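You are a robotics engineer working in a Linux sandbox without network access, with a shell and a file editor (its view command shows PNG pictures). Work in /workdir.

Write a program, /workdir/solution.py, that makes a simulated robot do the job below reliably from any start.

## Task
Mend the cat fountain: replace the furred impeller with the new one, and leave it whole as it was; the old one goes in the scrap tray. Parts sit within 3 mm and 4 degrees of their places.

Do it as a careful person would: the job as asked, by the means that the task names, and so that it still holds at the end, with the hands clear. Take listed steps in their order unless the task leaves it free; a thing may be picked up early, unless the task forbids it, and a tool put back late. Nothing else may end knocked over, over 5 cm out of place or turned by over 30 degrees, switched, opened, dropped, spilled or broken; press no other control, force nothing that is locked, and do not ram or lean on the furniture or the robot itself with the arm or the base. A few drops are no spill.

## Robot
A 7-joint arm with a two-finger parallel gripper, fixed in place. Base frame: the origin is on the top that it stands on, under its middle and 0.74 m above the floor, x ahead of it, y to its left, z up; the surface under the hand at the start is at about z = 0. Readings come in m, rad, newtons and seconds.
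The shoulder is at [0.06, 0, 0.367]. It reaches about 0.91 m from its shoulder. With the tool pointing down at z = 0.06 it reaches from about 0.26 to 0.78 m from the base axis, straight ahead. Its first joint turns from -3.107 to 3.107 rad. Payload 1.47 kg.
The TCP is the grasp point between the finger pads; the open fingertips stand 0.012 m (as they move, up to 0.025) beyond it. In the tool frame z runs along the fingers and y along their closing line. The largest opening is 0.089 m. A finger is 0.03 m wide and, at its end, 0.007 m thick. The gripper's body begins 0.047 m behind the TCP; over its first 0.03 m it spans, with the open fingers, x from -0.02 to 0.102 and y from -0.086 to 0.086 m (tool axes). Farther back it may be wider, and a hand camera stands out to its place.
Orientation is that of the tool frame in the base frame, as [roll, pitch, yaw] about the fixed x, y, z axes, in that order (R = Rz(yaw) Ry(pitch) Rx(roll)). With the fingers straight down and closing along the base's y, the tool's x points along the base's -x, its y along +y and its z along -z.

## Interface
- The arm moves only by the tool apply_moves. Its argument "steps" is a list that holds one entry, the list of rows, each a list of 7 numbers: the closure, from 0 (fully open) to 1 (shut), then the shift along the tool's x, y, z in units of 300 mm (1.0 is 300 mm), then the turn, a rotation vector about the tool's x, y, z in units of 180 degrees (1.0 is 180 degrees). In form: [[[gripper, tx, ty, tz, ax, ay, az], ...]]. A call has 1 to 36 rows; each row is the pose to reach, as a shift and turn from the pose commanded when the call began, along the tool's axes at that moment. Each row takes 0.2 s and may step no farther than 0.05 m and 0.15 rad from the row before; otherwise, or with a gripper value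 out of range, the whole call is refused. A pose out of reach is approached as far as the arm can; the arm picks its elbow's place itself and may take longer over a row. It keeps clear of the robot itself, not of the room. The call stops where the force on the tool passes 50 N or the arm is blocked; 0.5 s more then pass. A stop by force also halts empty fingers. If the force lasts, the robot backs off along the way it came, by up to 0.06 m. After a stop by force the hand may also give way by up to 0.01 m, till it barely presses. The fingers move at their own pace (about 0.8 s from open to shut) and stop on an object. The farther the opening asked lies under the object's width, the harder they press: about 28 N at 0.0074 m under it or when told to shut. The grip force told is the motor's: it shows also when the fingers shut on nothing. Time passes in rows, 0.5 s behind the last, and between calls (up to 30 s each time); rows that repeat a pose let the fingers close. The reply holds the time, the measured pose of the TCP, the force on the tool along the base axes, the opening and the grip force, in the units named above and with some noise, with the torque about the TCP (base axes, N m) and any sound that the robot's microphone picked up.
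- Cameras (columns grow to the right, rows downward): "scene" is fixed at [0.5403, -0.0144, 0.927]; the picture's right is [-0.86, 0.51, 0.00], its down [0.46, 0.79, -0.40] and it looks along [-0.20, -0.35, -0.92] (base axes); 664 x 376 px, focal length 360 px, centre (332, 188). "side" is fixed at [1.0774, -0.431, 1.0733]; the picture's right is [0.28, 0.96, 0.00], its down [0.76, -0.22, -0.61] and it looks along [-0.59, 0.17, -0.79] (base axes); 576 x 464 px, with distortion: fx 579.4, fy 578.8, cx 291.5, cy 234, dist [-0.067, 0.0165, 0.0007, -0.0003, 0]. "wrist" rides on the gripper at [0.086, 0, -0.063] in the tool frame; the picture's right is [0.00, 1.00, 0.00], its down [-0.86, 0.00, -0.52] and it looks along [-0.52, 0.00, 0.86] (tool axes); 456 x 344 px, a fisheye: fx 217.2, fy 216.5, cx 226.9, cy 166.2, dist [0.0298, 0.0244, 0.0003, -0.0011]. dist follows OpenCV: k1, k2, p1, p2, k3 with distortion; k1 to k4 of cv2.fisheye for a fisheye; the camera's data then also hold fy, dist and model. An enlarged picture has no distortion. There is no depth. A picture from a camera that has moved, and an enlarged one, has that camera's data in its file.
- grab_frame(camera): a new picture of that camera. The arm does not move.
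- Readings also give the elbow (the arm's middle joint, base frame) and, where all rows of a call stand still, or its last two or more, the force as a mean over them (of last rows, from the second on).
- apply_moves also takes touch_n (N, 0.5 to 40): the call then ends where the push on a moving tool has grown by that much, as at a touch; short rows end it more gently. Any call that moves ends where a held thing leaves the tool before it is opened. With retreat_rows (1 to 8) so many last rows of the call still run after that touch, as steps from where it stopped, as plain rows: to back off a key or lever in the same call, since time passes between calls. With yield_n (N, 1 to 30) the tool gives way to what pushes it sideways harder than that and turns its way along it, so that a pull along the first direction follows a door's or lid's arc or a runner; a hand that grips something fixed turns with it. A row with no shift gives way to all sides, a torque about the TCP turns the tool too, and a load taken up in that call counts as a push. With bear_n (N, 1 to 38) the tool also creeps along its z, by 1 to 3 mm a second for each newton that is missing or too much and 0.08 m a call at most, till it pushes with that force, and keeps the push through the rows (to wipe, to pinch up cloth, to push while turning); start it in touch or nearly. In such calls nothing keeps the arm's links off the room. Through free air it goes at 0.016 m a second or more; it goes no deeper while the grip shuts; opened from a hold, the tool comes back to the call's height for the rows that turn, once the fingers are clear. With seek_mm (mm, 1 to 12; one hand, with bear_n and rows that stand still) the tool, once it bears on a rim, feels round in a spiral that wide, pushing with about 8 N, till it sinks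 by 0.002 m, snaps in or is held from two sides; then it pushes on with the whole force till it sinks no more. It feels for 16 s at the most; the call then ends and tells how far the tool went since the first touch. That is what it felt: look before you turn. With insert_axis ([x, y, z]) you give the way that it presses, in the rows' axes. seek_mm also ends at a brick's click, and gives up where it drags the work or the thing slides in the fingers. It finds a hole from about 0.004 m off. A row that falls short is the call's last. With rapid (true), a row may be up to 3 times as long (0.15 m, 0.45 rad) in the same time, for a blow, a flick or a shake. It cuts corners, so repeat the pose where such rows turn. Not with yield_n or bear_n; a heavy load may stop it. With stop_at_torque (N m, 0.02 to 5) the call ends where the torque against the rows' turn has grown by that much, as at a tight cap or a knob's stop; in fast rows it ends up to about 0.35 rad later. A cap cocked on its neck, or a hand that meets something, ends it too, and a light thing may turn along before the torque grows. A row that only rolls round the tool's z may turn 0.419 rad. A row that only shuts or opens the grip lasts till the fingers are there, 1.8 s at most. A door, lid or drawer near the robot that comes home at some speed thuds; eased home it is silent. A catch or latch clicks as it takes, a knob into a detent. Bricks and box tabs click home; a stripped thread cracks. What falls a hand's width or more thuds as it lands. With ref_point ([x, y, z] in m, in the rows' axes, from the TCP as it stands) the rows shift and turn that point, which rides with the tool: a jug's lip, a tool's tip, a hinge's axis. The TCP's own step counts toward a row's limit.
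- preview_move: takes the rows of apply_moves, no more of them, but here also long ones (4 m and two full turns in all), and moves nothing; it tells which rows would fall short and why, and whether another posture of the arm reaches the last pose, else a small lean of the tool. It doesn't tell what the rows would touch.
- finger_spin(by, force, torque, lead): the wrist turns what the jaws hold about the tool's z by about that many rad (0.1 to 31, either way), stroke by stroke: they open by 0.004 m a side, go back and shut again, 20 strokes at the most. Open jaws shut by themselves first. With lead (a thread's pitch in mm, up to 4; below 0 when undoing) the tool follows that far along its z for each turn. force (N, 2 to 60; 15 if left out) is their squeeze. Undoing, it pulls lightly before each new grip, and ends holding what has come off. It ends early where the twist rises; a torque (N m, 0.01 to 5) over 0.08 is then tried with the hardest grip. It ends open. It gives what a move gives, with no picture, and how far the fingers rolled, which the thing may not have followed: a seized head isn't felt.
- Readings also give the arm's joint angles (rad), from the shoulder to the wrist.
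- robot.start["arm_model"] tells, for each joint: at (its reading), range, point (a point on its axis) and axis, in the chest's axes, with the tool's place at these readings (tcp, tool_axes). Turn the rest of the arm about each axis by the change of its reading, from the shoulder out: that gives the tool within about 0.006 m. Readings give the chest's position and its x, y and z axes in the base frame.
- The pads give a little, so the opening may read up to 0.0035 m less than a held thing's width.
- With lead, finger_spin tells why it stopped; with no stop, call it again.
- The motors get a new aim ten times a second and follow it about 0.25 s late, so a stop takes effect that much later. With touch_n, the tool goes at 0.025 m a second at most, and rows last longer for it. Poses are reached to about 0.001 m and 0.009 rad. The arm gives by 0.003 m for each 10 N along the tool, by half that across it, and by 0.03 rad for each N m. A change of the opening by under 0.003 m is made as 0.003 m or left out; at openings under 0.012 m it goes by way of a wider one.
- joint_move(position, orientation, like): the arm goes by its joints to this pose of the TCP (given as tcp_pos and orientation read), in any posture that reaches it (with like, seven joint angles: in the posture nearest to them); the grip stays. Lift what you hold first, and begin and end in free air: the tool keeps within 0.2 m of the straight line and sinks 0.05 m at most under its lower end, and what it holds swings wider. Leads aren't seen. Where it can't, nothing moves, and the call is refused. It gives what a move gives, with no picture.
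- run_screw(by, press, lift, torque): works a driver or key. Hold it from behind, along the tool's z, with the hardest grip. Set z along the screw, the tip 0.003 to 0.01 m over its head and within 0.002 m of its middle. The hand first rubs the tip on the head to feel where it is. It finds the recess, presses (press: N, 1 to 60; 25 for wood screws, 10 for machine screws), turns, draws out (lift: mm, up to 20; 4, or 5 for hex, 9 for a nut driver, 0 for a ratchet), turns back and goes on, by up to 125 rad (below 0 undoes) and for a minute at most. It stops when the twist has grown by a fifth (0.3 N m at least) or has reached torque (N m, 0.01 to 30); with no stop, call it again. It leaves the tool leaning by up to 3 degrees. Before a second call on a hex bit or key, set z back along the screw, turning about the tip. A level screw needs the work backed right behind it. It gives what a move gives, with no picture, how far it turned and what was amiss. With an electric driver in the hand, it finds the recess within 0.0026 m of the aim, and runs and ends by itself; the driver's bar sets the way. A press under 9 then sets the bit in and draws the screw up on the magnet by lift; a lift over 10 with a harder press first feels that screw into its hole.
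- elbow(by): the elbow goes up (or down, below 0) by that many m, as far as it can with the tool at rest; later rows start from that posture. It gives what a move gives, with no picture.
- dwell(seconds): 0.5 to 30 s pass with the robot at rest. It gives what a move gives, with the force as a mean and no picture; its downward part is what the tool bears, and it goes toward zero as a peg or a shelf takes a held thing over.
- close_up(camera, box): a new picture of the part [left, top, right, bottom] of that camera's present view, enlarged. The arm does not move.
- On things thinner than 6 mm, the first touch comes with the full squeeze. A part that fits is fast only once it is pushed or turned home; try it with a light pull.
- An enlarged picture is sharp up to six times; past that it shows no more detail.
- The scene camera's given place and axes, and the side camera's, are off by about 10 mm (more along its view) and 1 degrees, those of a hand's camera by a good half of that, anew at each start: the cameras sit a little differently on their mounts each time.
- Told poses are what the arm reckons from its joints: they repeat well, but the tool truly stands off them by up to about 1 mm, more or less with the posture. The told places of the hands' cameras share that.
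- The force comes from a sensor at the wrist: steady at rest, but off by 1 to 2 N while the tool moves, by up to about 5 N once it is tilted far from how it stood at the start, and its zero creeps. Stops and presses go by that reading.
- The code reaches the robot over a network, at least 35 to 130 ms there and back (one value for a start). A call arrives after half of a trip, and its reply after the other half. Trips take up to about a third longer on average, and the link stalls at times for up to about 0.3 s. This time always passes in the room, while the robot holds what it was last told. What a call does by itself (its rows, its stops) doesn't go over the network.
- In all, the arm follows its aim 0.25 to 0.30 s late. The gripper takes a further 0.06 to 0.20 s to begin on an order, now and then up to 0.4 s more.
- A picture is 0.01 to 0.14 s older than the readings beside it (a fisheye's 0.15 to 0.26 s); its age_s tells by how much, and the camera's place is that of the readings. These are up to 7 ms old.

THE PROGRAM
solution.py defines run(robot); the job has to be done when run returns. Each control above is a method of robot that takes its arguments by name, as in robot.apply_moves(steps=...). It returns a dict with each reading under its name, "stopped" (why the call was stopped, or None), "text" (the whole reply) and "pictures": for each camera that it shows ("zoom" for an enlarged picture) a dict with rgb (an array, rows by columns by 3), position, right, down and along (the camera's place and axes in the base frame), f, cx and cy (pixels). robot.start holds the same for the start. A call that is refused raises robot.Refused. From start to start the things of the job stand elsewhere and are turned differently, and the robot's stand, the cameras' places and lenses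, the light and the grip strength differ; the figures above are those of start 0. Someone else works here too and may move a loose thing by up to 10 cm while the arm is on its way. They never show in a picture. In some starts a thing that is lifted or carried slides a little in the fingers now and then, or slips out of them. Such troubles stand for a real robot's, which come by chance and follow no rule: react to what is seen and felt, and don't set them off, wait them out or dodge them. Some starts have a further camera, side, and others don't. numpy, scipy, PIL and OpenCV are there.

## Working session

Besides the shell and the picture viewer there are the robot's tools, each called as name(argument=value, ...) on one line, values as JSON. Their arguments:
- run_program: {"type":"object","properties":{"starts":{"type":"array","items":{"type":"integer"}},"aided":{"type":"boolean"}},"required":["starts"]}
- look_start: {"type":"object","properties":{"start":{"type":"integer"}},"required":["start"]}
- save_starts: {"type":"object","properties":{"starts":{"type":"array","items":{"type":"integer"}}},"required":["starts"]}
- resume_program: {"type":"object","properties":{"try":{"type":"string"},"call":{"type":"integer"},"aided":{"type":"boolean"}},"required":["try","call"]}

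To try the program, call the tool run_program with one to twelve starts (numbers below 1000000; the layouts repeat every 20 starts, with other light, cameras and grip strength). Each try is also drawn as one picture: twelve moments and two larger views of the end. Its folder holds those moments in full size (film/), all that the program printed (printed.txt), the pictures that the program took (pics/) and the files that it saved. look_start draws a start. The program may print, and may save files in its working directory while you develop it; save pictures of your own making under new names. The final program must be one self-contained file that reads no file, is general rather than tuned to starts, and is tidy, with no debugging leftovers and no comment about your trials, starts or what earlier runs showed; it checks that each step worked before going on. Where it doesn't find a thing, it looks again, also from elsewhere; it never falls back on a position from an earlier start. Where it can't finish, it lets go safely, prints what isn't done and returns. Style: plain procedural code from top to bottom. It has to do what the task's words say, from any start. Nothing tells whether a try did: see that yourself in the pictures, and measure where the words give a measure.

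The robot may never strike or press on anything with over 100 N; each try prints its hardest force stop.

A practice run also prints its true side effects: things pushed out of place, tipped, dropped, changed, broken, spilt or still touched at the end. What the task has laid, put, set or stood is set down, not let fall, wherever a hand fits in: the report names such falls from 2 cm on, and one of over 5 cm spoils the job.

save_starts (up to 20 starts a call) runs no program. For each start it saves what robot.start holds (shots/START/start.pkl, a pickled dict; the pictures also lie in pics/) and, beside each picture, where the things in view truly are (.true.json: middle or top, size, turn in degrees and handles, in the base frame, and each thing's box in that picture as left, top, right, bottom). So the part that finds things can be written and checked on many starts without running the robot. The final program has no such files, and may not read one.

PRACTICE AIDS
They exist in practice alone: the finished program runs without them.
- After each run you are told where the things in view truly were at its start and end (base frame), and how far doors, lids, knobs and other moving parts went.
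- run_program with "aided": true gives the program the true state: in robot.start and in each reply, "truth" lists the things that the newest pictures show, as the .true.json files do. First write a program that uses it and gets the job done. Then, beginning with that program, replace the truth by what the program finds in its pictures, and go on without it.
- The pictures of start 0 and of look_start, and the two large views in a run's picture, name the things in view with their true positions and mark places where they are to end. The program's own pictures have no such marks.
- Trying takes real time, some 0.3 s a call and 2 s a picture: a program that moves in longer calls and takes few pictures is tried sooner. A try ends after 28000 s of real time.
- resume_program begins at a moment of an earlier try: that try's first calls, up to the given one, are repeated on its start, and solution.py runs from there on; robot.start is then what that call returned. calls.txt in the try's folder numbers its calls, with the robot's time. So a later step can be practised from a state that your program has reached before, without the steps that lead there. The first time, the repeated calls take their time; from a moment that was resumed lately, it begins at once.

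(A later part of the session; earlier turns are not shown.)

```bash
cd /workdir && sed -n 520,1060p solution.py
```

```text
    spread: how far the guess may be off, in shift and turn along the axes. reach: how far to look for edges at first.
    """
    size_spread = 0.0005 / PARTS[name]['radius'] * (not mount_spread)
    spread = np.concatenate([spread, [1.0, size_spread], np.repeat([0.006, 0.01], 3) * mount_spread])
    free = np.flatnonzero(spread)
    change, support = np.zeros(14), 0.0    # shift, turn, the edges' blur, size, and the camera's mount

    def place(view, local, x):
        p, R = nudged(guess, x, axes, name)
        return project(view, p + (1 + x[7]) * local @ R.T, world['mount'] + x[8:])

    for narrow in (1, 1, 0.6, 0.6, 0.35, 0.2, 0.1, 0, 0):
        normal, pull, fitting = np.diag(spread[free] ** -2.0), -change[free] / spread[free] ** 2, []
        for view in views:
            local, normals, shown = outline(view, name, nudged(guess, change, axes, name), plain=plain)
            if len(local) < 12:
                continue
            pixels = place(view, local, change)
            span = max(max(narrow * reach, 0.0005) / pixel_size(view, guess[0]), 2.0)
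            offset, clear = find_edges(view, tint_of(name, guess[0]), pixels + change[6] * normals, normals, span)
            moved = np.array([place(view, local, change + 1e-5 * np.eye(14)[k]) for k in free])
            slopes = np.sum((moved - pixels) * normals, axis=2).T / 1e-5 + (free == 6)
            weight = clear / (1 + (offset / (0.4 * span)) ** 2) * 400 * shown / len(local) / span ** 2
            normal += slopes.T @ (slopes * weight[:, None])
            pull += slopes.T @ (weight * offset)
            # Each picture may be shifted a little against the others.
            trust = np.sqrt(clear / (1 + (offset / span) ** 2))
            drift = np.linalg.lstsq(normals * trust[:, None], offset * trust, rcond=0.3)[0]
            fitting.append((np.mean(clear * (np.abs(offset - normals @ drift) < 0.6 * span)), shown))
        if not fitting:
            break
        change[free] += np.linalg.solve(normal, pull)
        share, shown = np.transpose(fitting)
        support = share @ shown / max(shown.sum(), 0.4 * min(len(views), 2))
    world['mount'] = world['mount'] + change[8:]
    return nudged(guess, change, axes, name), support


def refit(name, views, guess, spread, axes=np.eye(3)):
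    """fit(), tried again from other turns about the thing's axis if the first result is poor."""
    period = 2 * np.pi / max(PARTS[name]['fold'], 1)
    spread = np.array(spread) * [1, 1, 1, 1, 1, PARTS[name]['fold'] > 0]
    best = fit(name, views, guess, spread, axes)
    count = min(int(period * PARTS[name]['radius'] / 0.008) + 2, 6) if PARTS[name]['fold'] else 1
    for turn, reach in [(0, 0.003), (0, 0.012), *((wrap(period * k / count, period), 0.006) for k in range(1, count))]:
        if best[1] > 0.8:
            break
        best = max(best, fit(name, views, (guess[0], guess[1] @ rot_z(turn)), spread, axes, reach),
                   key=lambda result: result[1])
    return best


def standing_out(name, views, places, count):
    """The places, some way apart, that show a spot of a thing's tint and size in all views."""
    size, tint, votes = PARTS[name]['spot'], PARTS[name].get('spot_tint', PARTS[name]['tint']), []
    for view in views:
        pixels = project(view, places)
        blur = size / pixel_size(view, places.mean(axis=0))
        contrast = sample(tinted(view, tint, blur) - tinted(view, tint, 2.5 * blur), pixels)
        votes.append(np.ma.array(contrast, mask=sample(view['open'], pixels, 0) == 0))
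    votes = np.ma.array(votes)
    often = np.minimum(votes.count(axis=0) / min(len(views), 3), 1)
    vote = ((votes.mean(axis=0) - votes.std(axis=0)) * often).filled(0)
    found = []
    while len(found) < count and vote.max() > 0.01:
        found.append(places[vote.argmax()])
        vote[np.linalg.norm(places - found[-1], axis=1) < PARTS[name]['radius'] + 0.015] = 0
    return found


def attitudes(name, most_tilt):
    """Rotations of a thing whose axes are spread evenly, up to a tilt."""
    step = 0.25 if name in DISCS or name == 'tray' else np.pi / 8
    turns = np.arange(12) * np.pi / 12 if name == 'tray' else [0.0]
    return [rot([lean * np.cos(way), lean * np.sin(way), 0]) @ rot_z(turn)
            for lean in np.arange(0, most_tilt + 0.01, step) for turn in turns
            for way in np.linspace(0, 2 * np.pi, int(2 * np.pi * abs(np.sin(lean)) / step) + 1, endpoint=False)]


def rough_poses(name, views, middle, turns, step, shifts):
    """For each rotation, the pose among some shifts from a place whose outline fits best. The best come first."""
    scored = []
    for R in turns:
        foot = middle - R[:, 2] * PARTS[name]['height'] / 2
        feet = foot + shifts[shifts[:, 2] >= min(-0.008 - corners_of(name, (foot, R))[:, 2].min(), shifts[:, 2].max())]
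        score = np.zeros(len(feet))
        for view in views:
            local, normals, shown = outline(view, name, (foot, R), 40, plain=True)
            blur = 0.7 * step / pixel_size(view, middle)
            pixels, image = project(view, local @ R.T + feet[:, None]), tinted(view, tint_of(name, middle), blur)
            inner, outer = (sample(image, pixels + away * normals, 0) for away in (-blur, blur))
            score += shown * np.tanh((inner - outer) / 0.25).sum(axis=1) / max(len(local), 1)
        scored.append((score.max(), (feet[score.argmax()], R)))
    return [pose for _, pose in sorted(scored, key=lambda result: -result[0])]


def afloat(name, pose):
    """How far a thing is over the floor under its middle."""
    lowest = pose[0][2] if upright(name, pose[1]) else corners_of(name, pose)[:, 2].min()
    return lowest - floor_at(middle_of(name, pose), [name])


def recognise(name, views, middle, most_tilt):
    """The best pose of a thing near a place, and the share of its outline that fits."""
    step, turns = PARTS[name]['radius'] / 16 + 0.002, attitudes(name, most_tilt)
    near, wide = np.arange(-3, 4) * step, np.arange(-6, 7) * step
    if name in DISCS and most_tilt:
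        shifts = block(wide, wide, np.arange(0.01, 0.115, step) - middle[2])
    else:
        shifts = block(near, near, near if most_tilt else [0.0])
    if name not in DISCS:
        far = 1.8 * block(wide, wide, wide if most_tilt else [0.0])
        middle = middle_of(name, rough_poses(name, views, middle, turns[::3], 1.8 * step, far)[0])
    seeds = rough_poses(name, views, middle, turns, step, shifts)
    best_by_tilt = {round(tilt(seed[1]), 2): seed for seed in seeds[:5:-1]}
    spread = [0.02, 0.02, 0.02, 0.3, 0.3, 0.3] if most_tilt else [0.02, 0.02, 0.002, 0.005, 0.005, 0.3]
    best, unturned = (None, -1.0), np.array(spread) * [1, 1, 1, 1, 1, name == 'tray']
    for seed in [*seeds[:6], *best_by_tilt.values()]:
        rough, _ = fit(name, views, seed, unturned, seed[1], 2 * step, plain=True)
        pose, support = refit(name, views, rough, spread, rough[1])
        if 'waist' in PARTS[name]:
            support *= np.interp(afloat(name, pose), (-0.009, -0.005, 0.006, 0.01), (0.5, 1, 1, 0.88))
        best = max(best, (pose, support), key=lambda result: result[1])
        if best[1] > 0.85:
            break
    return best


# ---------------------------------------------------------------- the bench

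def colours(view):
    """Brightness, warmth and greenness of a view's pixels."""
    return cv2.GaussianBlur(view['log'], (0, 0), 1.2) @ np.float32([[0, 0.6, -1], [1, 0.4, 1], [0, -1, 0]])


def glaring(view):
    """Mask of the pixels that are too bright to tell their colour."""
    return np.all(cv2.blur(view['rgb'], (3, 3)) > [246, 212, 150], axis=2) & (view['open'] > 0)


def wood_colour(views, places):
    """Lines for the warmth and greenness of the bench by its brightness, from places that are mostly bare."""
    seen = []
    for view in views:
        pixels = project(view, places)
        pixels = np.round(pixels[sample(view['open'] * ~glaring(view), pixels, 0) > 0]).astype(int)
        seen.append(colours(view)[pixels[:, 1], pixels[:, 0]])
    seen = np.vstack(seen)
    light = np.stack([np.ones(len(seen)), seen[:, 0]], axis=1)
    miss = seen[:, 1:] - np.median(seen[:, 1:], axis=0)
    for tolerance in (0.08, 0.06, 0.05, 0.04):
        near = np.abs(miss).max(axis=1) < tolerance
        lines = np.linalg.lstsq(light[near], seen[near, 1:], rcond=None)[0]
        miss = seen[:, 1:] - light @ lines
    return lines


def bare_wood(view, lines):
    """Mask of the pixels that show the bare bench."""
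    colour, unknown = colours(view), (view['open'] == 0) | glaring(view)
    warm, green = np.moveaxis(colour[..., 1:] - lines[0] - colour[..., :1] * lines[1], -1, 0)
    shade = np.clip(np.percentile(colour[..., 0], 70) - colour[..., 0], 0, 1)
    likely = ((warm > -0.035 - 0.6 * shade * abs(lines[1, 0])) & (warm < 0.12 + 0.2 * shade)
              & (np.abs(green) < 0.04 + 0.04 * shade))
    labels = np.where(likely, cv2.GC_PR_FGD, cv2.GC_PR_BGD).astype(np.uint8)
    labels[unknown | (np.abs(green) > 0.15) | (warm < -0.25)] = cv2.GC_BGD
    layers = np.dstack([colour[..., 0] * 60 - 120, warm * 400 + 128, green * 400 + 128]) * ~unknown[..., None]
    if np.sum(labels == cv2.GC_PR_FGD) > 100:
        cv2.grabCut(np.clip(layers, 0, 255).astype(np.uint8), labels, None, np.zeros((1, 65)), np.zeros((1, 65)), 2,
                    cv2.GC_INIT_WITH_MASK)
    return labels == cv2.GC_PR_FGD


def find_front(cells, evidence, R):
    """How far places lie behind the bench's front edge: the straight step in each camera's evidence for bench top."""
    best = (-np.inf, None)
    for turn in rot_z(np.arange(-0.6, 0.6, 0.01)) @ R:
        ahead = (cells - where['pump'][0]) @ turn[:, 0]
        rows, score = np.clip(np.round(ahead / CELL).astype(int), 0, 60).ravel(), 0
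        for votes, weight in zip(evidence, (2, 1)):
            total, count = (np.convolve(np.bincount(rows, layer.ravel(), 61), np.ones(4), 'valid')[1:-1]
                            for layer in (votes, votes != 0))
            mean = total / (count + 1)
            score = score + weight * (mean[:-4] - mean[4:]) * np.minimum(count[:-4], count[4:])
        if score.max() > best[0]:
            best = score.max(), (score.argmax() + 5) * CELL - ahead
    return best[1]


def through_wood(views, bare, known, cells):
    """Where some view shows bare wood or glare through the cells, and the views' vote for bench top under them."""
    lines, free, votes = wood_colour(views, bare), np.zeros(GRID, bool), []
    for view in views:
        pixels, wood = project(view, cells), np.uint8(bare_wood(view, lines) | glaring(view))
        wood = cv2.morphologyEx(wood, cv2.MORPH_CLOSE, np.ones((2, 2)))
        free |= sample(cv2.erode(wood, np.ones((3, 3))), pixels, 0) > 0
        votes.append(sample((2.0 * wood - 1) * without(view, known)['open'], pixels[:, :, 0], 0))
    return free, np.sum(votes, axis=0) / np.maximum(np.count_nonzero(votes, axis=0), 1)


def find_leaflet(views, foot):
    """The pose of the leaflet's lower edge: where a leaning board of its size shows the same print in all views."""
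    points, prints = block(*[np.arange(-0.55, 0.55, 0.007)] * 2, np.arange(0.025, 0.25, 0.007)), []
    for view in views:
        grey = view['log'][..., 1]
        detail = np.tanh(15 * (cv2.GaussianBlur(grey, (0, 0), 1.2) - cv2.GaussianBlur(grey, (0, 0), 2.4)))
        prints.append(sample(detail * cv2.erode(view['open'], np.ones((7, 7))), project(view, foot + points), 0))
    agreement = np.sum(prints, axis=0) ** 2 - np.sum(np.square(prints), axis=0)
    strong = (np.abs(agreement) > 1) & (radial(foot + points) > 0.2)
    points, agreement = points[strong], np.sign(agreement[strong]) * np.abs(agreement[strong]) ** 0.5
    best, step = (0.2, None), 0.005
    for R in rot_z(np.arange(0, 2 * np.pi, 0.015)):
        x, y, z = (points @ R).T
        row, column = np.round(np.array([x + z * LEAFLET_SLOPE, y]) / step).astype(int) + 200
        votes = np.bincount(row * 400 + column, agreement, 400 ** 2).reshape(400, 400)[:185]
        sharp = np.tanh((cv2.blur(votes, (3, 3)) - cv2.blur(votes, (3, 11))) / 8)
        score = cv2.blur(sharp, (round(LEAFLET_WIDTH / step) + 3, 1))
        if score.max() > best[0]:
            row, column = np.unravel_index(score.argmax(), score.shape)
            best = score.max(), (foot + R @ [(row - 200) * step, (column - 200) * step, 0], R)
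    if best[1] is None:
        raise Stuck('the leaflet was not found')
    return best[1]


def known_bodies(but=None):
    """The basin and the things whose places are known, as convex bodies."""
    basin = where['pump'][0] + drum((BASIN_RADIUS + 0.005, 0), (BASIN_RADIUS + 0.005, 0.08))
    return [basin, *(corners_of(name, pose) for name, pose in where.items() if name != but)]


def map_bench(views):
    """Map the bench top, and the clutter on it: a place is free where some view shows wood or leaflet through it."""
    foot = where['pump'][0]
    corner = (foot - CELL * (np.array(GRID) // 2)) * FLAT
    cells = corner + CELL * np.moveaxis(np.indices(GRID), 0, -1)
    known = ROBOT + known_bodies()
    edge, R = find_leaflet([without(view, known) for view in views], foot)
    face = edge + np.array([[-z * LEAFLET_SLOPE, y, z] for z in (0, LEAFLET_HEIGHT)
                            for y in np.linspace(-1, 1, 9) * (LEAFLET_WIDTH / 2 + 0.005)]) @ R.T
    x, y, z = np.moveaxis((cells - edge) @ R, -1, 0)
    ahead, beside = x + z * LEAFLET_SLOPE, np.abs(y) - LEAFLET_WIDTH / 2
    bare = np.vstack([foot * FLAT + arc(radius, 0.0, count=150) for radius in (0.12, 0.135, 0.15, 0.17)]
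                     + [edge + block(np.linspace(-0.15, 0.03, 20), (-0.27, -0.25, 0.25, 0.27), [0]) @ R.T])
    masked, pixels = [without(view, [face]) for view in views], [project(view, cells) for view in views]
    free, evidence = through_wood(masked, bare, known, cells)
    _, scene_evidence = through_wood([without(world['scene'], [face])], bare, known, cells)
    from_front = find_front(cells[:, :, 0], (evidence, scene_evidence), R)
    for view, rest, at in zip(views, masked, pixels):
        free |= (sample(view['open'] - rest['open'], at, 0) > 0) & (ahead > 0)
    patches, _ = ndimage.label(ndimage.binary_opening(free[..., 0] & (from_front > 0) & (from_front < BENCH_DEPTH)))
    top = np.zeros(GRID[:2], np.uint8)
    paint(top, np.argwhere(patches == 1 + np.bincount(patches.ravel())[1:].argmax())[:, ::-1], 1)
    inland = ndimage.distance_transform_edt(top) * CELL

    # Things stand where they hide the bench top from two views or more; they block the room under them.
    seen, hiding = np.zeros(GRID, int), np.zeros(GRID, int)
    for view, at in zip(masked, pixels):
        shown, eye = sample(without(view, known)['open'], at, 0), view['position']
        behind = eye + (cells - eye) * (eye[2] / (eye[2] - cells[..., 2:]))
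        seen += shown
        hiding += shown * (sample(inland, (behind - corner)[..., 1::-1] / CELL, 0) > 0.015)
    solid = ndimage.binary_opening(~free & (hiding > 1) & ((beside > 0.04) | (ahead > 0.07)), np.ones((2, 2, 2)))
    pieces, _ = ndimage.label(
        ~free & (seen > 0) & (ndimage.distance_transform_edt(~solid.any(axis=2)) * CELL < 0.04)[..., None])
    blocked = np.isin(pieces, pieces[..., :10][solid[..., :10]])
    blocked = np.logical_or.accumulate(blocked[..., ::-1], axis=2)[..., ::-1] | (radial(cells) < 0.08)

    # The leaflet leans back towards the wall, which runs along the bench's edge and has a sill.
    blocked |= (ahead < 0.006) & (x > -0.24) & (beside < 0.012)
    blocked = np.pad(blocked, ((0, 0), (0, 0), (0, 16))) | (from_front > BENCH_DEPTH - 0.06)[..., None]
    distance = ndimage.distance_transform_edt(~blocked) - ndimage.distance_transform_edt(blocked)
    world.update(corner=corner, inland=inland, leaflet=face, clutter=(distance - np.sign(distance) / 2) * CELL)


def on_bench(points):
    """Which points lie over the bench top and within the arm's reach."""
    inland = sample(world['inland'], (points - world['corner'])[..., 1::-1] / CELL, 0)
    return (inland > 0) & (radial(points) > 0.16) & (radial(points) < 0.85)


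def floor_at(points, ignore=()):
    """Height of what a thing would rest on at some points: the bench, the basin, the pump, the tray or a flat part."""
    from_axis = apart(points, where['pump'][0])
    floors = [BASIN_FLOOR * (from_axis < BASIN_BORE), PARTS['new impeller']['seat'] * (from_axis < 0.005)]
    for name, (foot, R) in where.items():
        if name == 'tray' and name not in ignore:
            floors.append(TRAY_FLOOR * np.all(np.abs((points - foot) @ R[:, :2]) < TRAY_INSIDE, axis=-1))
        elif name in DISCS and name not in ignore and tilt(R) < 0.1:
            floors.append((foot[2] + PARTS[name]['floor']) * (apart(points, foot) < PARTS[name]['radius']))
    return np.max(floors, axis=0)


def clutter_gap(points):
    """Distance of points from what stands about on the bench."""
    return ndimage.map_coordinates(world['clutter'], np.moveaxis((points - world['corner']) / CELL, -1, 0),
                                   order=1, mode='nearest')


def things_gap(points, ignore=()):
    """Distance of points from the robot's stand, the basin, the tray and the parts."""
    gaps = [joint_gap(*np.moveaxis(np.maximum(STAND_LOW - points, points - STAND_HIGH), -1, 0)),
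            cylinder_gap(points, where['pump'], BASIN_RADIUS + 0.002, BASIN_HEIGHT, BASIN_BORE)]
    for name, pose in where.items():
        part = PARTS[name]
        if name == 'tray':
            across = np.abs((points - pose[0]) @ pose[1][:, :2])
            wall = np.maximum((across - TRAY_OUTSIDE).max(axis=-1), (TRAY_INSIDE - across).min(axis=-1))
            gaps.append(joint_gap(wall, points[..., 2] - part['height']))
        elif name not in ignore:
            gaps += [cylinder_gap(points, pose, part['radius'], part['body']),
                     cylinder_gap(points, pose, part['width'] / 2, part['height'])]
    return np.min(gaps, axis=0)


# ---------------------------------------------------------------- planning

def hand_points(width):
    """Points on the outside of the hand, in tool axes."""
    half, end = width / 2, fingertip(width)
    points = []
    for side in (-1, 1):
        for x in (-0.015, 0.0, 0.015):
            points += [(x, side * (half + out), end - back)
                       for out, back in ((0, 0), (0.008, 0), (0.012, 0.025), (0.024, 0.04), (0.034, 0.06))]
            points += [(x * 1.3, side * (half + 0.042), z) for z in (-0.05, -0.08)]
        points += [(x, side * 0.018, z) for x in (0.07, 0.102) for z in (-0.047, -0.08)]
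        points += [(x, side * 0.05, z) for x in (-0.038, 0.038) for z in (-0.065, -0.10, -0.14)]
        points += [(-0.062, side * 0.022, z) for z in (-0.09, -0.13)]
    points += [(0.086, 0.0, -0.045), (0.06, 0.0, -0.085), (0.04, 0.0, -0.06), (-0.04, 0.0, -0.06)]
    points += [(0.052 * np.cos(a), 0.052 * np.sin(a), z) for a in np.arange(8) * np.pi / 4 for z in (-0.17, -0.22)]
    return np.array(points)


def part_points(name):
    """Points on the outside of a part, in its own axes."""
    part = PARTS[name]
    rims = [(part['radius'] * share, 0.0) for share in (0.25, 0.5, 0.75, 1)]
    rims += [(part['radius'], part['body']), (part['width'] / 2, part['height'])]
    return np.vstack([arc(radius, z, count=21)[1:] for radius, z in rims])


def carried(width):
    """Points on the hand and on what it holds, in tool axes."""
    if not arm['held']:
        return hand_points(width)
    foot, R = arm['grasp']
    return np.vstack([hand_points(PARTS[arm['held']]['width']), foot + part_points(arm['held']) @ R.T])


def awkwardness(p, R):
    """Grows as the wrist nears its stop, and as the tool lines up with the forearm. Infinite out of reach."""
    to_wrist, span = wrist_point(p, R) - SHOULDER, stretch(p, R)
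    bend = np.arccos(np.clip((span ** 2 + 0.3512 ** 2 - 0.2977 ** 2) / (2 * span * 0.3512), -1, 1))
    dip = np.arcsin(-to_wrist[..., 2] / span) + bend + 0.2226
    out = to_wrist * FLAT / np.linalg.norm(to_wrist * FLAT, axis=-1, keepdims=True)
    forearm = out * np.cos(dip)[..., None] - UP * np.sin(dip)[..., None]
    kink = np.arccos(np.clip(np.sum(forearm * R[..., 2], axis=-1), -1, 1))
    roll = wrap(facing(R) - bearing(p))
    cost = 0.1 * roll ** 2 + 5 * np.maximum(0.35 - kink, 0) + 20 * np.maximum(span - 0.62, 0)
    return np.where((span > 0.15) & (span < 0.639) & (np.abs(roll) < 2.5), cost, np.inf)


def room(p, R, local, ignore=()):
    """Least distances of points of the tool from the known things and from the clutter, for tool poses in rows."""
    points = p[..., None, :] + local @ np.swapaxes(R, -1, -2)
    wrist = wrist_point(p, R)[..., None, :]
    forearm = wrist + (SHOULDER + 0.25 * UP - wrist) * np.array([[0.0], [0.15], [0.3]])
    return [np.minimum(gap(points).min(axis=-1), gap(forearm).min(axis=-1) - 0.055)
            for gap in (lambda at: things_gap(at, ignore), clutter_gap)]


def ground_cost(p, R, width, floor=0.0):
    lowest = p[..., 2] + (R[..., 2, :] @ hand_points(width).T).min(axis=-1) - floor
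    return np.where(lowest > 0.0018, 200 * np.maximum(0.007 - lowest, 0), np.inf)


def pose_cost(p, R, width, ignore):
    """How unwelcome tool poses in rows are, together with the way down to them."""
    p, R = np.broadcast_arrays(p[..., None], R)
    p = p[..., 0]
    cost = np.maximum(awkwardness(p, R), awkwardness(p + 0.06 * UP, R))
    cost += ground_cost(p, R, width, floor_at(p, ignore))
    fine = np.isfinite(cost)
    things, clutter = np.minimum(*(room(p[fine] + z * UP, R[fine], hand_points(width), ignore) for z in (0, 0.06)))
    cost[fine] += np.interp(things, (-0.003, 0.003, 0.02), (20, 1.7, 0), np.inf) + 80 * np.maximum(0.03 - clutter, 0)
    return cost


def tool_for(pose, grasp):
    """The tool poses that hold a part at some poses. grasp is the part's pose in tool axes."""
    R = pose[1] @ grasp[1].T
    return pose[0] - R @ grasp[0], R


def grasps(name):
    """Ways to hold a part, up to a turn about its axis, each with a cost."""
    part, found = PARTS[name], []
    end = fingertip(part['width'])
    for lean in np.arange(-5, 6) * 0.1:
        R = tool_down(0.0, lean)
        tcp = UP * (part['tip'] + 0.015 * abs(np.sin(lean))) - R[:, 2] * end
        found.append((6 * abs(lean) + 8 * max(abs(lean) - 0.2, 0), (-R.T @ tcp, R.T)))
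    if 'waist' in part and tilt(where[name][1]) > 0.3:
        for lean, aside, depth in block(np.arange(-24, 24) * np.pi / 24, (-0.009, 0, 0.009), (0.011, 0.007, 0.004)):
            R = tool_down(0.0, lean)
            tcp = UP * part['waist'] - R @ [aside, 0, end - depth + 0.003 * max(-np.cos(lean), 0)]
            if abs(lean) > 0.3:
                found.append((4 + 0.5 * abs(lean) + 40 * abs(aside) - 120 * depth, (-R.T @ tcp, R.T)))
    return found


def on_axis(place):
    """The things that stand one over the other at a place."""
    return [name for name, (foot, R) in where.items() if apart(foot, place) < 0.012 and upright(name, R)]


def room_for(name, feet, ignore):
    """How much room is left around a part that stands at some places."""
    free = np.min([np.minimum(clutter_gap(feet + z * UP), things_gap(feet + z * UP, ignore))
                   for z in np.arange(0, 0.11, 0.02)], axis=0)
    for foot, size in [*world['avoid'], (where['pump'][0], BASIN_RADIUS), (where['tray'][0], TRAY_INSIDE[0])]:
        free = np.minimum(free, apart(feet, foot) - size)
    return free - PARTS[name]['radius']


def bench_spots(name):
    """Free places for a part on the bench, or on a flat part that is needed later, and their costs."""
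    radius, fountain = PARTS[name]['radius'], where['pump'][0]
    cells = np.argwhere(world['inland'] > max(0.8 * radius, 0.05))
    feet, inland = world['corner'] + CELL * np.pad(cells, ((0, 0), (0, 1))), world['inland'][tuple(cells.T)]
    free = room_for(name, feet, [name])
    on_the_way = np.min([clutter_gap(fountain + share * (feet - fountain) + 0.13 * UP)
                         for share in np.linspace(0, 1, 12)], axis=0)
    costs = (2 * apart(feet, fountain) + 10 * np.maximum(np.abs(radial(feet) - 0.495) - 0.165, 0)
             + 10 * np.maximum(0.1 - inland, 0) + 100 * np.maximum(0.025 - free, 0)
             + 15 * np.maximum(radius + 0.01 - on_the_way, 0))
    if 'waist' in PARTS[name]:
        costs += 15 * np.maximum(0.08 - free, 0)
    usable = np.flatnonzero((free > 0.012) & (radial(feet) < 0.78) & (cells % 2 == 0).all(axis=1))
    best = usable[np.argsort(costs[usable])[:120]]
    feet, costs = list(feet[best]), list(costs[best])
    for below in STACK[STACK.index(name) + 1:-1] if name in STACK[1:] else ():
        foot, R = where[below]
        pile, top = on_axis(foot), foot + PARTS[below]['height'] * UP
        if (below not in seated and upright(below, R) and all(where[other][0][2] <= foot[2] for other in pile)
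                and room_for(name, top[None], [name, *pile])[0] > 0.006):
            feet.append(top)
            costs.append(1.6)
    return np.reshape(feet, (-1, 3)), np.array(costs)


def tray_spots():
    foot, R = where['tray']
    local = block(np.linspace(-0.024, 0.024, 5), (-0.01, 0.0, 0.01), [0.0])
    return foot * FLAT + local @ R.T + TRAY_FLOOR * UP, 20 * np.linalg.norm(local, axis=1)


def resting(name, R):
    """Where a part's foot is when it rests on the origin in a rotation."""
    return -UP * corners_of(name, (np.zeros(3), R))[:, 2].min()


def best_end(name, grasp, R, spots):
    """The cheapest pose for a held part at one of some spots, turned at will about the upright, and its cost."""
    feet, costs = spots
    if not len(feet):
        return np.inf, None
    feet, turns = feet + (resting(name, R) if tilt(R) > 0.1 else 0), rot_z(np.arange(24) * np.pi / 12) @ R
    ignore = [name, *(other for foot in feet if foot[2] > 0.02 and tilt(R) < 0.1 for other in on_axis(foot))]
    width = PARTS[name]['width'] + 0.016
    cost = pose_cost(*tool_for((feet[:, None], turns), grasp), width, ignore) + costs[:, None]
    if 0.3 < tilt(R) < 2.5:    # a lying part is to be gripped again, from the side of its top
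        again = rot_z(np.arctan2(-turns[:, 1, 2], -turns[:, 0, 2])) @ tool_down(0.0, 0.8)
        cost += np.minimum(pose_cost(feet[:, None] * FLAT + 0.03 * UP - 0.015 * again[..., 2], again, width, ignore), 8)
    spot, turn = np.unravel_index(cost.argmin(), cost.shape)
    return cost[spot, turn], (feet[spot], turns[turn])


def seat_of(name):
    return where['pump'][0] + PARTS[name]['seat'] * UP


def opening_for(name):
    """The opening with which the fingers go around a part; a fallen one may lie in a tight place."""
    return PARTS[name]['width'] + (0.01 if tilt(where[name][1]) > 0.8 else 0.02)


def plan(name, goal):
    """How to take a part to its seat, the tray or the bench: the grasp, and the part's pose at the end."""
    part, (foot, R) = PARTS[name], where[name]
    width, fallen = opening_for(name), tilt(R) > 0.3
    spins = np.arange(60) * np.pi / 30 + (np.arctan2(R[2, 1], R[2, 0]) if tilt(R) > 0.1 else 0)
    ribbing = 0.3 * (1 + np.cos(part['ribs'] * (spins + np.pi / 2))) if 'ribs' in part and not fallen else 0
    tilts = [(0.0, 0.0)]
    if fallen and 'waist' in part and goal != 'seat':
        tilts += [(cost * (goal != 'tray'), angle)
                  for cost, angle in ((8.0, -1.4), (8.0, 1.4), (14.0, -2.0), (14.0, 2.0), (30.0, np.pi))]
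    options = []
    for cost, grasp in grasps(name):
        tools = tool_for((foot, R @ rot_z(spins)), grasp)
        taking = cost + ribbing + 3 * np.abs(tools[1][:, 2, 1]) + pose_cost(*tools, width, [name, *on_axis(foot)])
        taking += 10 * screened(tools[0] + tools[1] @ CAMERA, middle_of(name, (foot, R)))
        for extra, angle in tilts:
            tipped = rot([0.0, angle, 0.0])
            setting = ground_cost(*tool_for((resting(name, tipped) * (angle != 0), tipped), grasp), width)
            least = taking.min() + extra + setting
            if np.isfinite(least):
                options.append((least, grasp, taking + extra, tipped))
    best = (15.0 if goal == 'seat' else np.inf, None, None, None)
    if goal != 'seat':
        spots = tray_spots() if goal == 'tray' else bench_spots(name)
    for count, (least, grasp, taking, tipped) in enumerate(sorted(options, key=lambda option: option[0])):
        if least > best[0] - 0.3 or (count > 12 and best[1]):
            break
        if goal == 'seat':
            yaws = world['yaw'][name] + np.arange(6) * np.pi / 3 * (name == 'new impeller')
            turns = rot_z(np.add.outer(yaws, spins).ravel())
            cost = pose_cost(*tool_for((seat_of(name), turns), grasp), width, [name, *seated]) + np.tile(taking, 6)
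            cost, spin, end = cost.min(), spins[cost.argmin() % 60], (seat_of(name), turns[cost.argmin()])
        else:
            cost, end = best_end(name, grasp, tipped, spots)
            cost, spin = cost + taking.min(), spins[taking.argmin()]
        if cost < best[0]:
            best = (cost, grasp, rot_z(-spin), end)
    cost, grasp, back, end = best
    if grasp is None:
        return None
    return (grasp[0], grasp[1] @ back), (end[0], end[1] @ back)


def shun(place):
    """Keep parts off a place for the rest of this step, unless the trouble was only that the part slipped out."""
    if holding() or not arm['held']:
        world['avoid'].append((place, 0.02))


def travel(p, R, width=None):
    """Go up no farther than needed, across, and down to a tool pose."""
    start, local, routes = (arm['p'], arm['R']), carried(max(arm['width'], width or 0)), []
```

```bash
cd /workdir && sed -n 1060,1583p solution.py
```

```text
    start, local, routes = (arm['p'], arm['R']), carried(max(arm['width'], width or 0)), []
    for level in np.arange(min(start[0][2], p[2]), 0.45, 0.01):
        a, b = (within_reach(place * FLAT + max(place[2], level) * UP, turn) for place, turn in (start, (p, R)))
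        places, turns = map(np.array, zip(a, *swing(a, b, 30)))
        ground = places[:, 2] + (turns[:, 2] @ local.T).min(axis=1)
        from_ends = np.minimum(apart(places, a[0]), apart(places, b[0]))
        short = 0.0
        for gap, wanted in zip([*room(places, turns, local), ground], (0.016, 0.03, 0.035 if arm['held'] else 0.1)):
            ends = np.maximum(min(gap[0], gap[-1]) - 0.002, 0.005)
            short += max(np.max(np.minimum(wanted, ends + from_ends) - gap), 0.0)
        routes.append((short + 0.03 * level, a, b))
        if short < 0.0005:
            break
    _, a, b = min(routes, key=lambda route: route[0])
    fine = a[0][2] < start[0][2] + 0.001 or move(a[0], rest=0)
    arm['width'] = width or arm['width']
    if b[0][2] < p[2] + 0.001:
        fine = fine and sweep_to(p, R)
    else:
        fine = fine and follow(glide(a, b)) and move(p, rest=2, touch_n=5)
    if not fine:
        shun(p)
        shift_up(0.02, touch_n=10)
        raise Again('the arm did not get through')
    raise_elbow()
    catch_up()


# ---------------------------------------------------------------- looking

def look(around=None):
    """A view from the wrist camera, enlarged if the given points take up little of its picture."""
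    tool, box = measured(), None
    if around is not None:
        first = arm['robot'].start
        turn = tool[1] @ Rotation.from_euler('xyz', first['orientation']).as_matrix().T
        camera = dict(first['pictures']['wrist'], tool=tool)
        camera.update({axis: turn @ camera[axis] for axis in ('right', 'down', 'along')},
                      position=tool[0] + turn @ (camera['position'] - np.array(first['tcp_pos'])))
        pixels, size = project(camera, around), np.array(camera['rgb'].shape[1::-1])
        half = max(np.ptp(pixels, axis=0).max() / 2, 38)
        if half < 115:
            middle = np.clip((pixels.min(axis=0) + pixels.max(axis=0)) / 2, half, size - half)
            box = [*(middle - half).tolist(), *(middle + half).tolist()]
    if box:
        reply = arm['robot'].close_up(camera='wrist', box=box)
    else:
        reply = arm['robot'].grab_frame(camera='wrist')
    return make_view(reply['pictures']['zoom' if box else 'wrist'], tool, arm['reply']['grip_width'])


def patch(middle, half, step, heights):
    """A grid of places around one."""
    steps = np.arange(-half, half + step / 2, step)
    return block(middle[0] + steps, middle[1] + steps, heights)


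def overview(foot):
    """Views of the bench from high up around the fountain."""
    way, out, views = bearing(foot), min(radial(foot), 0.55), []
    rise()
    for place in ((out, -0.15, 0.4), (out + 0.02, 0.0, 0.45), (out, 0.15, 0.4),
                  (0.3, 0.15, 0.2), (0.26, 0.0, 0.1), (0.3, -0.15, 0.2)):
        if twisted():
            untwist(way)
        sweep_to(*lookout(way, *place))
        views.append(look())
    return views


def find_fountain():
    """Look over the part of the bench that the scene camera shows. Gives the dish's pose."""
    scene = world['scene']
    way = bearing(np.array(scene['position']) - np.array(scene['along']) * scene['position'][2] / scene['along'][2])
    for aside in (0.0, 0.4, -0.4):
        untwist(way + aside)
        views = [look()]
        places = patch(arm['p'], 0.6, 0.01, [0.079])
        for middle in standing_out('dish', views, places[radial(places) > 0.25], 6):
            pose, support = recognise('dish', views, middle, 0)
            if support > 0.3:
                return pose
    raise Stuck('the fountain was not found')


def survey():
    """Find the fountain, and from it how the wrist camera sits on its mount. Gives views of the bench."""
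    for _ in range(3):
        world['mount'] = np.zeros(6)
        foot, R = find_fountain()
        way, near = bearing(foot), []
        p = foot - rot_z(way) @ [max(radial(foot) - 0.66, 0), 0, 0] + 0.115 * UP
        sweep_to(p + 0.12 * UP, tool_down(way + 2.1))
        for roll in (2.1, 0.7, -0.7, -2.1):
            move(p, tool_down(way + roll), rest=2)
            near.append(look())
        raise_elbow()
        far = overview(foot)
        middle = np.median([recognise('dish', [view], foot + 0.013 * UP, 0)[0][0] for view in near], axis=0)
        dish, spread = (middle * FLAT + PARTS['dish']['seat'] * UP, R), [0.01, 0.01, 0.0002, 0.004, 0.004, 0.1]
        for views, reach in ((near, 0.016), (near, 0.008), (near + far, 0.006), (near + far, 0.004)):
            dish, support = fit('dish', views, dish, spread, reach=reach, mount_spread=1)
        if support > 0.4:
            seated[:] = ['pump', 'old impeller', *STACK]
            for name in seated:
                where[name] = dish[0] * FLAT + PARTS[name]['seat'] * UP, rot_z(heading(dish[1]))
            return [make_view(view, view['tool']) for view in far]
    raise Stuck('the fountain is not seen well enough')


def views_of(place, size):
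    """Two views of a place, near enough for a thing of that size, from where there is room for the arm."""
    way, out, views = bearing(place), np.clip(radial(place), 0.3, 0.62), []
    near = SHOULDER * FLAT + rot_z(way) @ [out, 0, place[2] + 0.08 + size]
    slant = rot_z(way) @ rot([0, -np.clip(2.5 * (radial(place) - out), -0.3, 0.45), 0])
    turns = [slant @ tool_down(roll) for roll in (-0.7, 0.7, -2.1, 2.1)]
    if twisted():
        untwist(bearing(where['pump'][0]))
    for R in sorted(turns, key=lambda turn: size < 0.05 and screened(near + turn @ CAMERA, place))[:2]:
        inward = (where['pump'][0] - near) * FLAT
        points = np.array([near + share * inward + z * UP for share in (0, 0.25, 0.5) for z in np.arange(12) * 0.02])
        things, clutter = room(points, np.array([R] * len(points)), hand_points(OPENING))
        worth = np.minimum(clutter, 0.03) + 10 * np.minimum(things, 0.025) - 0.1 * np.linalg.norm(points - near, axis=1)
        with suppress(Again):
            travel(points[worth.argmax()], R, OPENING)
        views.append(look(place + block(*[(-size - 0.012, size + 0.012)] * 3)))
    return views


def record(name, pose):
    """Note where a thing is, resting on what is under it. A seated part tells where the whole fountain is."""
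    foot, R = pose
    if name in where:    # of the turns that look alike, take the one nearest to the last
        turn, fold = heading(R.T @ where[name][1]), PARTS[name]['fold']
        R = R @ rot_z(turn - (wrap(turn, 2 * np.pi / fold) if fold else 0))
    where[name], level = (foot, R), upright(name, R)
    if name in seated and abs(foot[2] - PARTS[name]['seat']) < 0.008 and level:
        where.update({other: (foot * FLAT + PARTS[other]['seat'] * UP, rot_z(heading(where[other][1])))
                      for other in seated})
        return
    if name in seated:
        seated.remove(name)
    gap = afloat(name, pose)
    if abs(gap) < 0.008 and (level or name not in DISCS):
        where[name] = foot - gap * UP, rot_z(heading(R)) if level else R


def distractions(name):
    """Convex bodies to mask in a search: parts that lean on a flat one, or whatever an impeller could be taken for."""
    others = {other: pose for other, pose in where.items() if other not in (name, 'pump', 'tray')}
    if name in DISCS:
        return [corners_of(other, pose) for other, pose in others.items()
                if not upright(other, pose[1]) and other not in DISCS[DISCS.index(name):]]
    return [foot + drum(*((PARTS[other]['width'] / 2, z) for z in (0, PARTS[other]['height']))) @ R.T
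            for other, (foot, R) in others.items() if 'impeller' in name]


def search(name, views=None):
    """Find a thing anywhere on the bench, however it lies."""
    part, fountain = PARTS[name], where['pump'][0]
    last = middle_of(name, where[name]) if name in where else fountain
    standing = name in ('pump', 'tray')
    most_tilt = 0 if standing else 1.3 if name in DISCS else np.pi
    heights = part['height'] / 2 + np.arange(0, 0.001 if standing else 0.1, 0.012)
    for attempt in range(3):
        places = patch(last, 0.55 if views or attempt else 0.25, 0.005, heights)
        places, hidden = places[on_bench(places)], [*ROBOT, world['leaflet'], *distractions(name)]
        views = views or (overview(fountain) if attempt else views_of(last * FLAT, 0.13))
        if name in where and attempt != 1:
            places = places[clutter_gap(places) > 0.01]
            hidden += known_bodies(name)[1:] if name in DISCS else []
        spots = standing_out(name, [without(view, hidden) for view in views], places, 4)
        best = (None, 0.0)
        for middle in [last * FLAT + 0.03 * UP] * (name in DISCS and not attempt) + spots:
            close = [without(view, distractions(name)) for view in views_of(middle, part['radius'] + 0.01)]
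            best = max(best, recognise(name, close, middle, most_tilt), key=lambda result: result[1])
            if best[1] > 0.65:
                break
        if best[1] > 0.45:
            return record(name, best[0])
        views = None
    raise Stuck(f'the {name} was not found')


def held_pose():
    p, R = measured()
    return p + R @ arm['grasp'][0], R @ arm['grasp'][1]


def pieces_of(name, pose):
    return [pose[0] + corners @ pose[1].T for _, corners in SHAPES[name]]


def confirm(name, view=None):
    """Measure a thing where it is thought to be, and the riser if the thing is on it. Gives how far off it was."""
    foot, R = where[name]
    view = view or look(surroundings(name, where[name]))
    if arm['held']:
        view = without(view, pieces_of(arm['held'], held_pose()))
    above = [piece for other in on_axis(foot) if where[other][0][2] > foot[2] + 0.005 and name != 'tray'
             for piece in pieces_of(other, where[other])]
    spread = [0.008, 0.008, 0.0004, 0.01, 0.01, 0.3] if upright(name, R) else [0.002, 0.002, 0.002, 0.05, 0.05, 0.1]
    pose, support = refit(name, [without(view, above)], (foot, R), spread, R)
    if support < 0.45:
        raise Again(name)
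    record(name, pose)
    if name in seated and name in DISCS:
        riser, support = fit('riser', [view], (seat_of('riser'), np.eye(3)), [0.002, 0.002, 0, 0, 0, 0], reach=0.003)
        if support > 0.45 and apart(riser[0], seat_of('riser')) < 0.0018:
            where['pump'] = riser[0] * FLAT, riser[1]
    return np.linalg.norm(middle_of(name, pose) - middle_of(name, (foot, R)))


def surroundings(name, pose):
    """Points around a thing, with a margin."""
    corners = corners_of(name, pose)[::5]
    return np.vstack([corners + shift for shift in 0.01 * np.vstack([np.eye(3), -np.eye(3)])])


# ---------------------------------------------------------------- handling

def top_near(place):
    """Height of the highest thing that a part at a place has to be lifted off or lowered onto."""
    tops = [corners_of(name, pose)[:, 2].max() for name, pose in where.items()
            if apart(pose[0], place) < PARTS[name]['radius'] + 0.02]
    return max(tops + [BASIN_HEIGHT if apart(place, where['pump'][0]) < BASIN_RADIUS + 0.03 else 0.0])


def over(p, R, place, local):
    """A place straight over p at which some points of the tool clear what stands at a place."""
    return p + UP * max(top_near(place) + 0.012 - (p + local @ R.T)[:, 2].min(), 0.0)


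def let_go():
    """Open the fingers and lift them clear."""
    name = arm['held']
    where[name], arm['held'] = held_pose(), None
    set_fingers(PARTS[name]['width'] + 0.016)
    back = arm['p'] - 0.03 * arm['R'][:, 2]
    move(back, rest=0)
    move(over(back, arm['R'], where[name][0], hand_points(arm['width'])), rest=2)


def choose(name, goal):
    """A grasp and an end pose for a part, and their goal: the bench, if it needs a new grip on the way to its own."""
    choice = plan(name, goal)
    if goal != 'bench' and (not choice or (goal == 'seat' and tilt(-choice[0][1]) > 0.35 and not world['regripped'])):
        detour = plan(name, 'bench')
        if detour:
            return *detour, 'bench'
    if choice:
        return *choice, goal
    if not world['avoid']:
        raise Stuck(f'there is no way to move the {name}')
    world['avoid'].clear()
    return choose(name, goal)


def approach(name, goal):
    """Bring the open fingers around a part. Gives the pose that it is to end in, and the goal it can go to."""
    width = opening_for(name)
    for _ in range(4):
        (grasp, end, goal), before = choose(name, goal), where[name]
        p, R = tool_for(before, grasp)
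        travel(over(p - 0.03 * R[:, 2], R, before[0], hand_points(width)), R, width)
        shift = confirm(name)
        turn = before[1].T @ where[name][1]
        if shift < 0.006 and tilt(turn) < 0.1 and (abs(heading(turn)) < 0.1 or 'ribs' not in PARTS[name]):
            break
    waist = np.array([0, 0, PARTS[name].get('waist', 0.0)])
    p = p + where[name][0] + where[name][1] @ waist - before[0] - before[1] @ waist
    try:
        if not (move(p - 0.03 * R[:, 2], R, touch_n=4, rest=0) and move(p - 0.002 * R[:, 2], R, touch_n=4, rest=0)):
            raise Again(name)
        settle(p, R)
        if confirm(name) > 0.005:
            raise Again(name)
    except Again:
        move(over(arm['p'] + 0.03 * UP, arm['R'], where[name][0], hand_points(width)), touch_n=10)
        raise
    turn = heading(before[1].T @ where[name][1])
    return (end[0], end[1] if goal == 'seat' else end[1] @ rot_z(turn)), goal


def pick_up(name):
    """Grip the part between the fingers and lift it clear."""
    part, place = PARTS[name], where[name][0]
    set_fingers(part['width'] - 0.012)
    p, R = measured()
    foot, turn = where.pop(name)
    waist = R.T @ (foot + turn[:, 2] * part.get('waist', 0.0) - p)
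    arm.update(held=name, grasp=(R.T @ (foot - p) - [0, waist[1], 0], R.T @ turn))
    if not holding() or abs(arm['reply']['grip_width'] - part['width']) > 0.005:
        let_go()
        raise Again(name)
    if name in seated:
        world['yaw'].setdefault(name, heading(turn))
        seated.remove(name)
        for _ in range(8 if name == 'cover' else 0):
            if not shift_up(0.001, rest=2) or heard('pop'):
                break
    if not move(over(arm['p'] + 0.015 * UP, R, place, carried(arm['width'])), touch_n=8) and holding():
        move(p, step=0.01, touch_n=8)
        let_go()
        raise Again(name)


def check_grasp(view):
    """See how the part sits between the fingers now."""
    name, (p, R), guess = arm['held'], measured(), held_pose()
    best = (guess, 0.45)
    for pitch, slide, _ in block((0.0, -0.2, 0.2, -0.4, 0.4), (0.0, 0.007, 0.014), [0]):
        turn = rot(R[:, 1] * pitch)
        seed = p + turn @ (guess[0] - p) - slide * UP, turn @ guess[1]
        found = refit(name, [view], seed, [0.001, 0.001, 0.003, 0.02, 0.1, 0.1], R)
        best = max(best, found, key=lambda result: result[1])
        if best[1] > 0.58:
            break
    arm['grasp'] = R.T @ (best[0][0] - p), R.T @ best[0][1]


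def height_over(p):
    return measured()[0][2] - p[2]


def lower(p):
    """Go down till the part touches, which it should at p. False if it meets nothing."""
    return not ((height_over(p) < 0.006 or move(p + 0.005 * UP, touch_n=4, rest=0))
                and move(p - 0.015 * UP, touch_n=2.5, step=0.0012))


def sink(p):
    """Bear down lightly for as long as the part gives way. True if it gets down to the height of p."""
    before = np.inf
    while 0.002 < height_over(p) < before - 0.001 and holding():
        before = height_over(p)
        press(6)
    return height_over(p) < 0.004


def ease_in(p, R, idle, by_feel):
    """Get the part past a rim that it has met on its way down to p. idle is the force in free air.

    The hand lifts the part and tries again where the rim has pushed it, or it feels for the way in a spiral.
    """
    clear = p + (height_over(p) + 0.003) * UP
    down = sink(p)
    for _ in range(0 if by_feel else 3):
        if down or not holding():
            break
        push = force() - idle
        clear = clear + rot_z(np.arctan2(push[1], push[0])) @ [0.0015, 0.0, 0.0]
        shift_up(-height_over(clear), step=0.01)
        settle(clear, R)
        down = sink(p)
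    if by_feel and not down and holding():
        press(6, seek_mm=3)
    ease_off()


def press(newtons, **options):
    follow([(arm['p'], arm['R'])] * 5, bear_n=newtons, insert_axis=(-arm['R'][2]).tolist(), **options)
    arm['p'], arm['R'] = measured()


def ease_off():
    """Back off till the hand hardly pushes."""
    for _ in range(8):
        push = force()
        if np.linalg.norm(push) < 2.5:
            break
        move(arm['p'] + push * [0.0001, 0.0001, 0.0003], rest=2)


def snap_home():
    """Press the cover on, harder and harder, till it snaps."""
    for newtons in (8, 14, 20, 26, 32, 38):
        press(newtons)
        if heard('snap'):
            ease_off()
            return True
    ease_off()
    return False


def put_down(end, goal):
    """Carry the held part over its place, lower it till it rests there, and let go."""
    name = arm['held']
    base = {'bench': None, 'tray': 'tray', 'seat': 'pump' if name == 'cover' else seated[-1]}[goal]
    in_sight = base and name not in DISCS
    p, R = tool_for(end, arm['grasp'])
    travel(over(p + 0.012 * UP, R, end[0], carried(arm['width'])) + 0.01 * UP, R)
    for attempt in range(2):
        if not holding():
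            break
        view = look(np.vstack([surroundings(name, held_pose()), surroundings(base, where[base]) if base else end[0]]))
        check_grasp(view)
        if in_sight:
            offset = end[0] - where[base][0]
            confirm(base, view)
            end = where[base][0] + offset, end[1]
        p, R = tool_for(end, arm['grasp'])
        hover = over(p + 0.012 * UP, R, end[0], carried(arm['width']))
        settle(hover, R)
        idle = force()
        touched = lower(p)
        if touched and goal == 'seat':
            ease_in(p, R, idle, by_feel=attempt > 0)
        down = touched and height_over(p) < (0.004 if goal == 'seat' else 0.006 + 0.014 * attempt)
        if down and holding() and ((name, goal) != ('cover', 'seat') or snap_home()):
            let_go()
            where[name] = where[name][0] * FLAT + end[0][2] * UP, end[1]
            if goal == 'seat':
                seated.append(name)
            return
        move(hover, step=0.01, rest=2, touch_n=10)
    shun(end[0])
    raise Again(base or name)


def put_aside():
    """Set the held part down wherever there is room for it, upright unless it is held lying."""
    name, R = arm['held'], held_pose()[1]
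    _, end = best_end(name, arm['grasp'], R if tilt(R) > 0.8 else np.eye(3), bench_spots(name))
    if end is None:
        raise Stuck(f'there is no room for the {name}')
    put_down(end, 'bench')


def arrived(name, goal):
    foot, R = where[name]
    if goal == 'seat':
        return name in seated
    if goal == 'tray':
        across = (middle_of(name, where[name]) - where['tray'][0]) @ where['tray'][1]
        return np.all(np.abs(across) < [*(TRAY_INSIDE - 0.004), 0.024])
    piled = any(abs(where[other][0][2] + PARTS[other]['height'] - foot[2]) < 0.003 for other in on_axis(foot))
    return upright(name, R) and apart(foot, where['pump'][0]) > BASIN_RADIUS and (foot[2] < 0.004 or piled)


def askew(name):
    """Whether the pattern of a seated part is turned otherwise than the fountain had it at first."""
    fold = PARTS[name]['fold']
    return name in seated and fold and abs(wrap(heading(where[name][1]) - world['yaw'][name], 2 * np.pi / fold)) > 0.05


def recover(name, trouble):
    """After a mishap: empty the hand, and find again the part and whatever else was not where it should be."""
    if holding():
        put_aside()
    if arm['held']:
        where[name], arm['held'] = held_pose(), None
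    if trouble not in PARTS:
        untwist(bearing(where['pump'][0]))
    if trouble in PARTS and trouble != name:
        search(trouble)
    else:
        search(name)


def bring(name, goal):
    """Take a part to the bench, the tray or its seat, and see that it is there."""
    trouble, suspects, world['regripped'] = None, [], False
    for attempt in range(12):
        try:
            if trouble:
                recover(name, trouble)
                trouble = None
            if arrived(name, goal) and not (goal == 'seat' and attempt < 2 and askew(name)):
                return
            while suspects:    # it did not come to rest on these, so they may have been moved
                with suppress(Stuck):
                    search(suspects.pop())
            if twisted():
                untwist(bearing(where['pump'][0]))
            end, next_goal = approach(name, goal)
            pick_up(name)
            if not holding():
                raise Again(name)
            pile = on_axis(end[0]) if next_goal == 'bench' else []
            put_down(end, next_goal)
            suspects, world['regripped'] = sorted(pile, key=lambda below: where[below][0][2]), True
            shun(end[0])
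            confirm(name)
        except Again as mishap:
            trouble = name if arm['held'] and not holding() else str(mishap)
    raise Stuck(f'the {name} does not get to the {goal}')


def empty_hand():
    """Put down what the hand still holds: on a free place, or else on whatever is under it."""
    try:
        if holding():
            put_aside()
    except (Stuck, Again):
        if holding():
            shift_up(-arm['p'][2], touch_n=3)
            let_go()


def run(robot):
    arm.update(robot=robot, reply=robot.start, width=OPENING, held=None)
    arm['p'], arm['R'] = measured()
    world.update(yaw={}, avoid=[], scene=make_view(robot.start['pictures']['scene']))
    where.clear()
    steps = [*((name, 'bench') for name in STACK[::-1]), ('old impeller', 'tray'),
             *((name, 'seat') for name in ('new impeller', *STACK))]
    try:
        views = survey()
        map_bench(views)
        search('tray', views)
        search('new impeller', views)
        map_bench(views)
        for name in ('dish', 'filter'):    # the spout must leave room for these
            world['avoid'] += [(foot, PARTS[name]['radius']) for foot in bench_spots(name)[0][:1]]
        while steps:
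            bring(*steps[0])
            world['avoid'].clear()
            world['yaw']['new impeller'] = world['yaw'].get('old impeller')
            steps.pop(0)
    except (Stuck, Again) as reason:
        print(f'Stopped: {reason}. Not done:', ', '.join(f'{name} to the {goal}' for name, goal in steps))
        empty_hand()
    rise()
```

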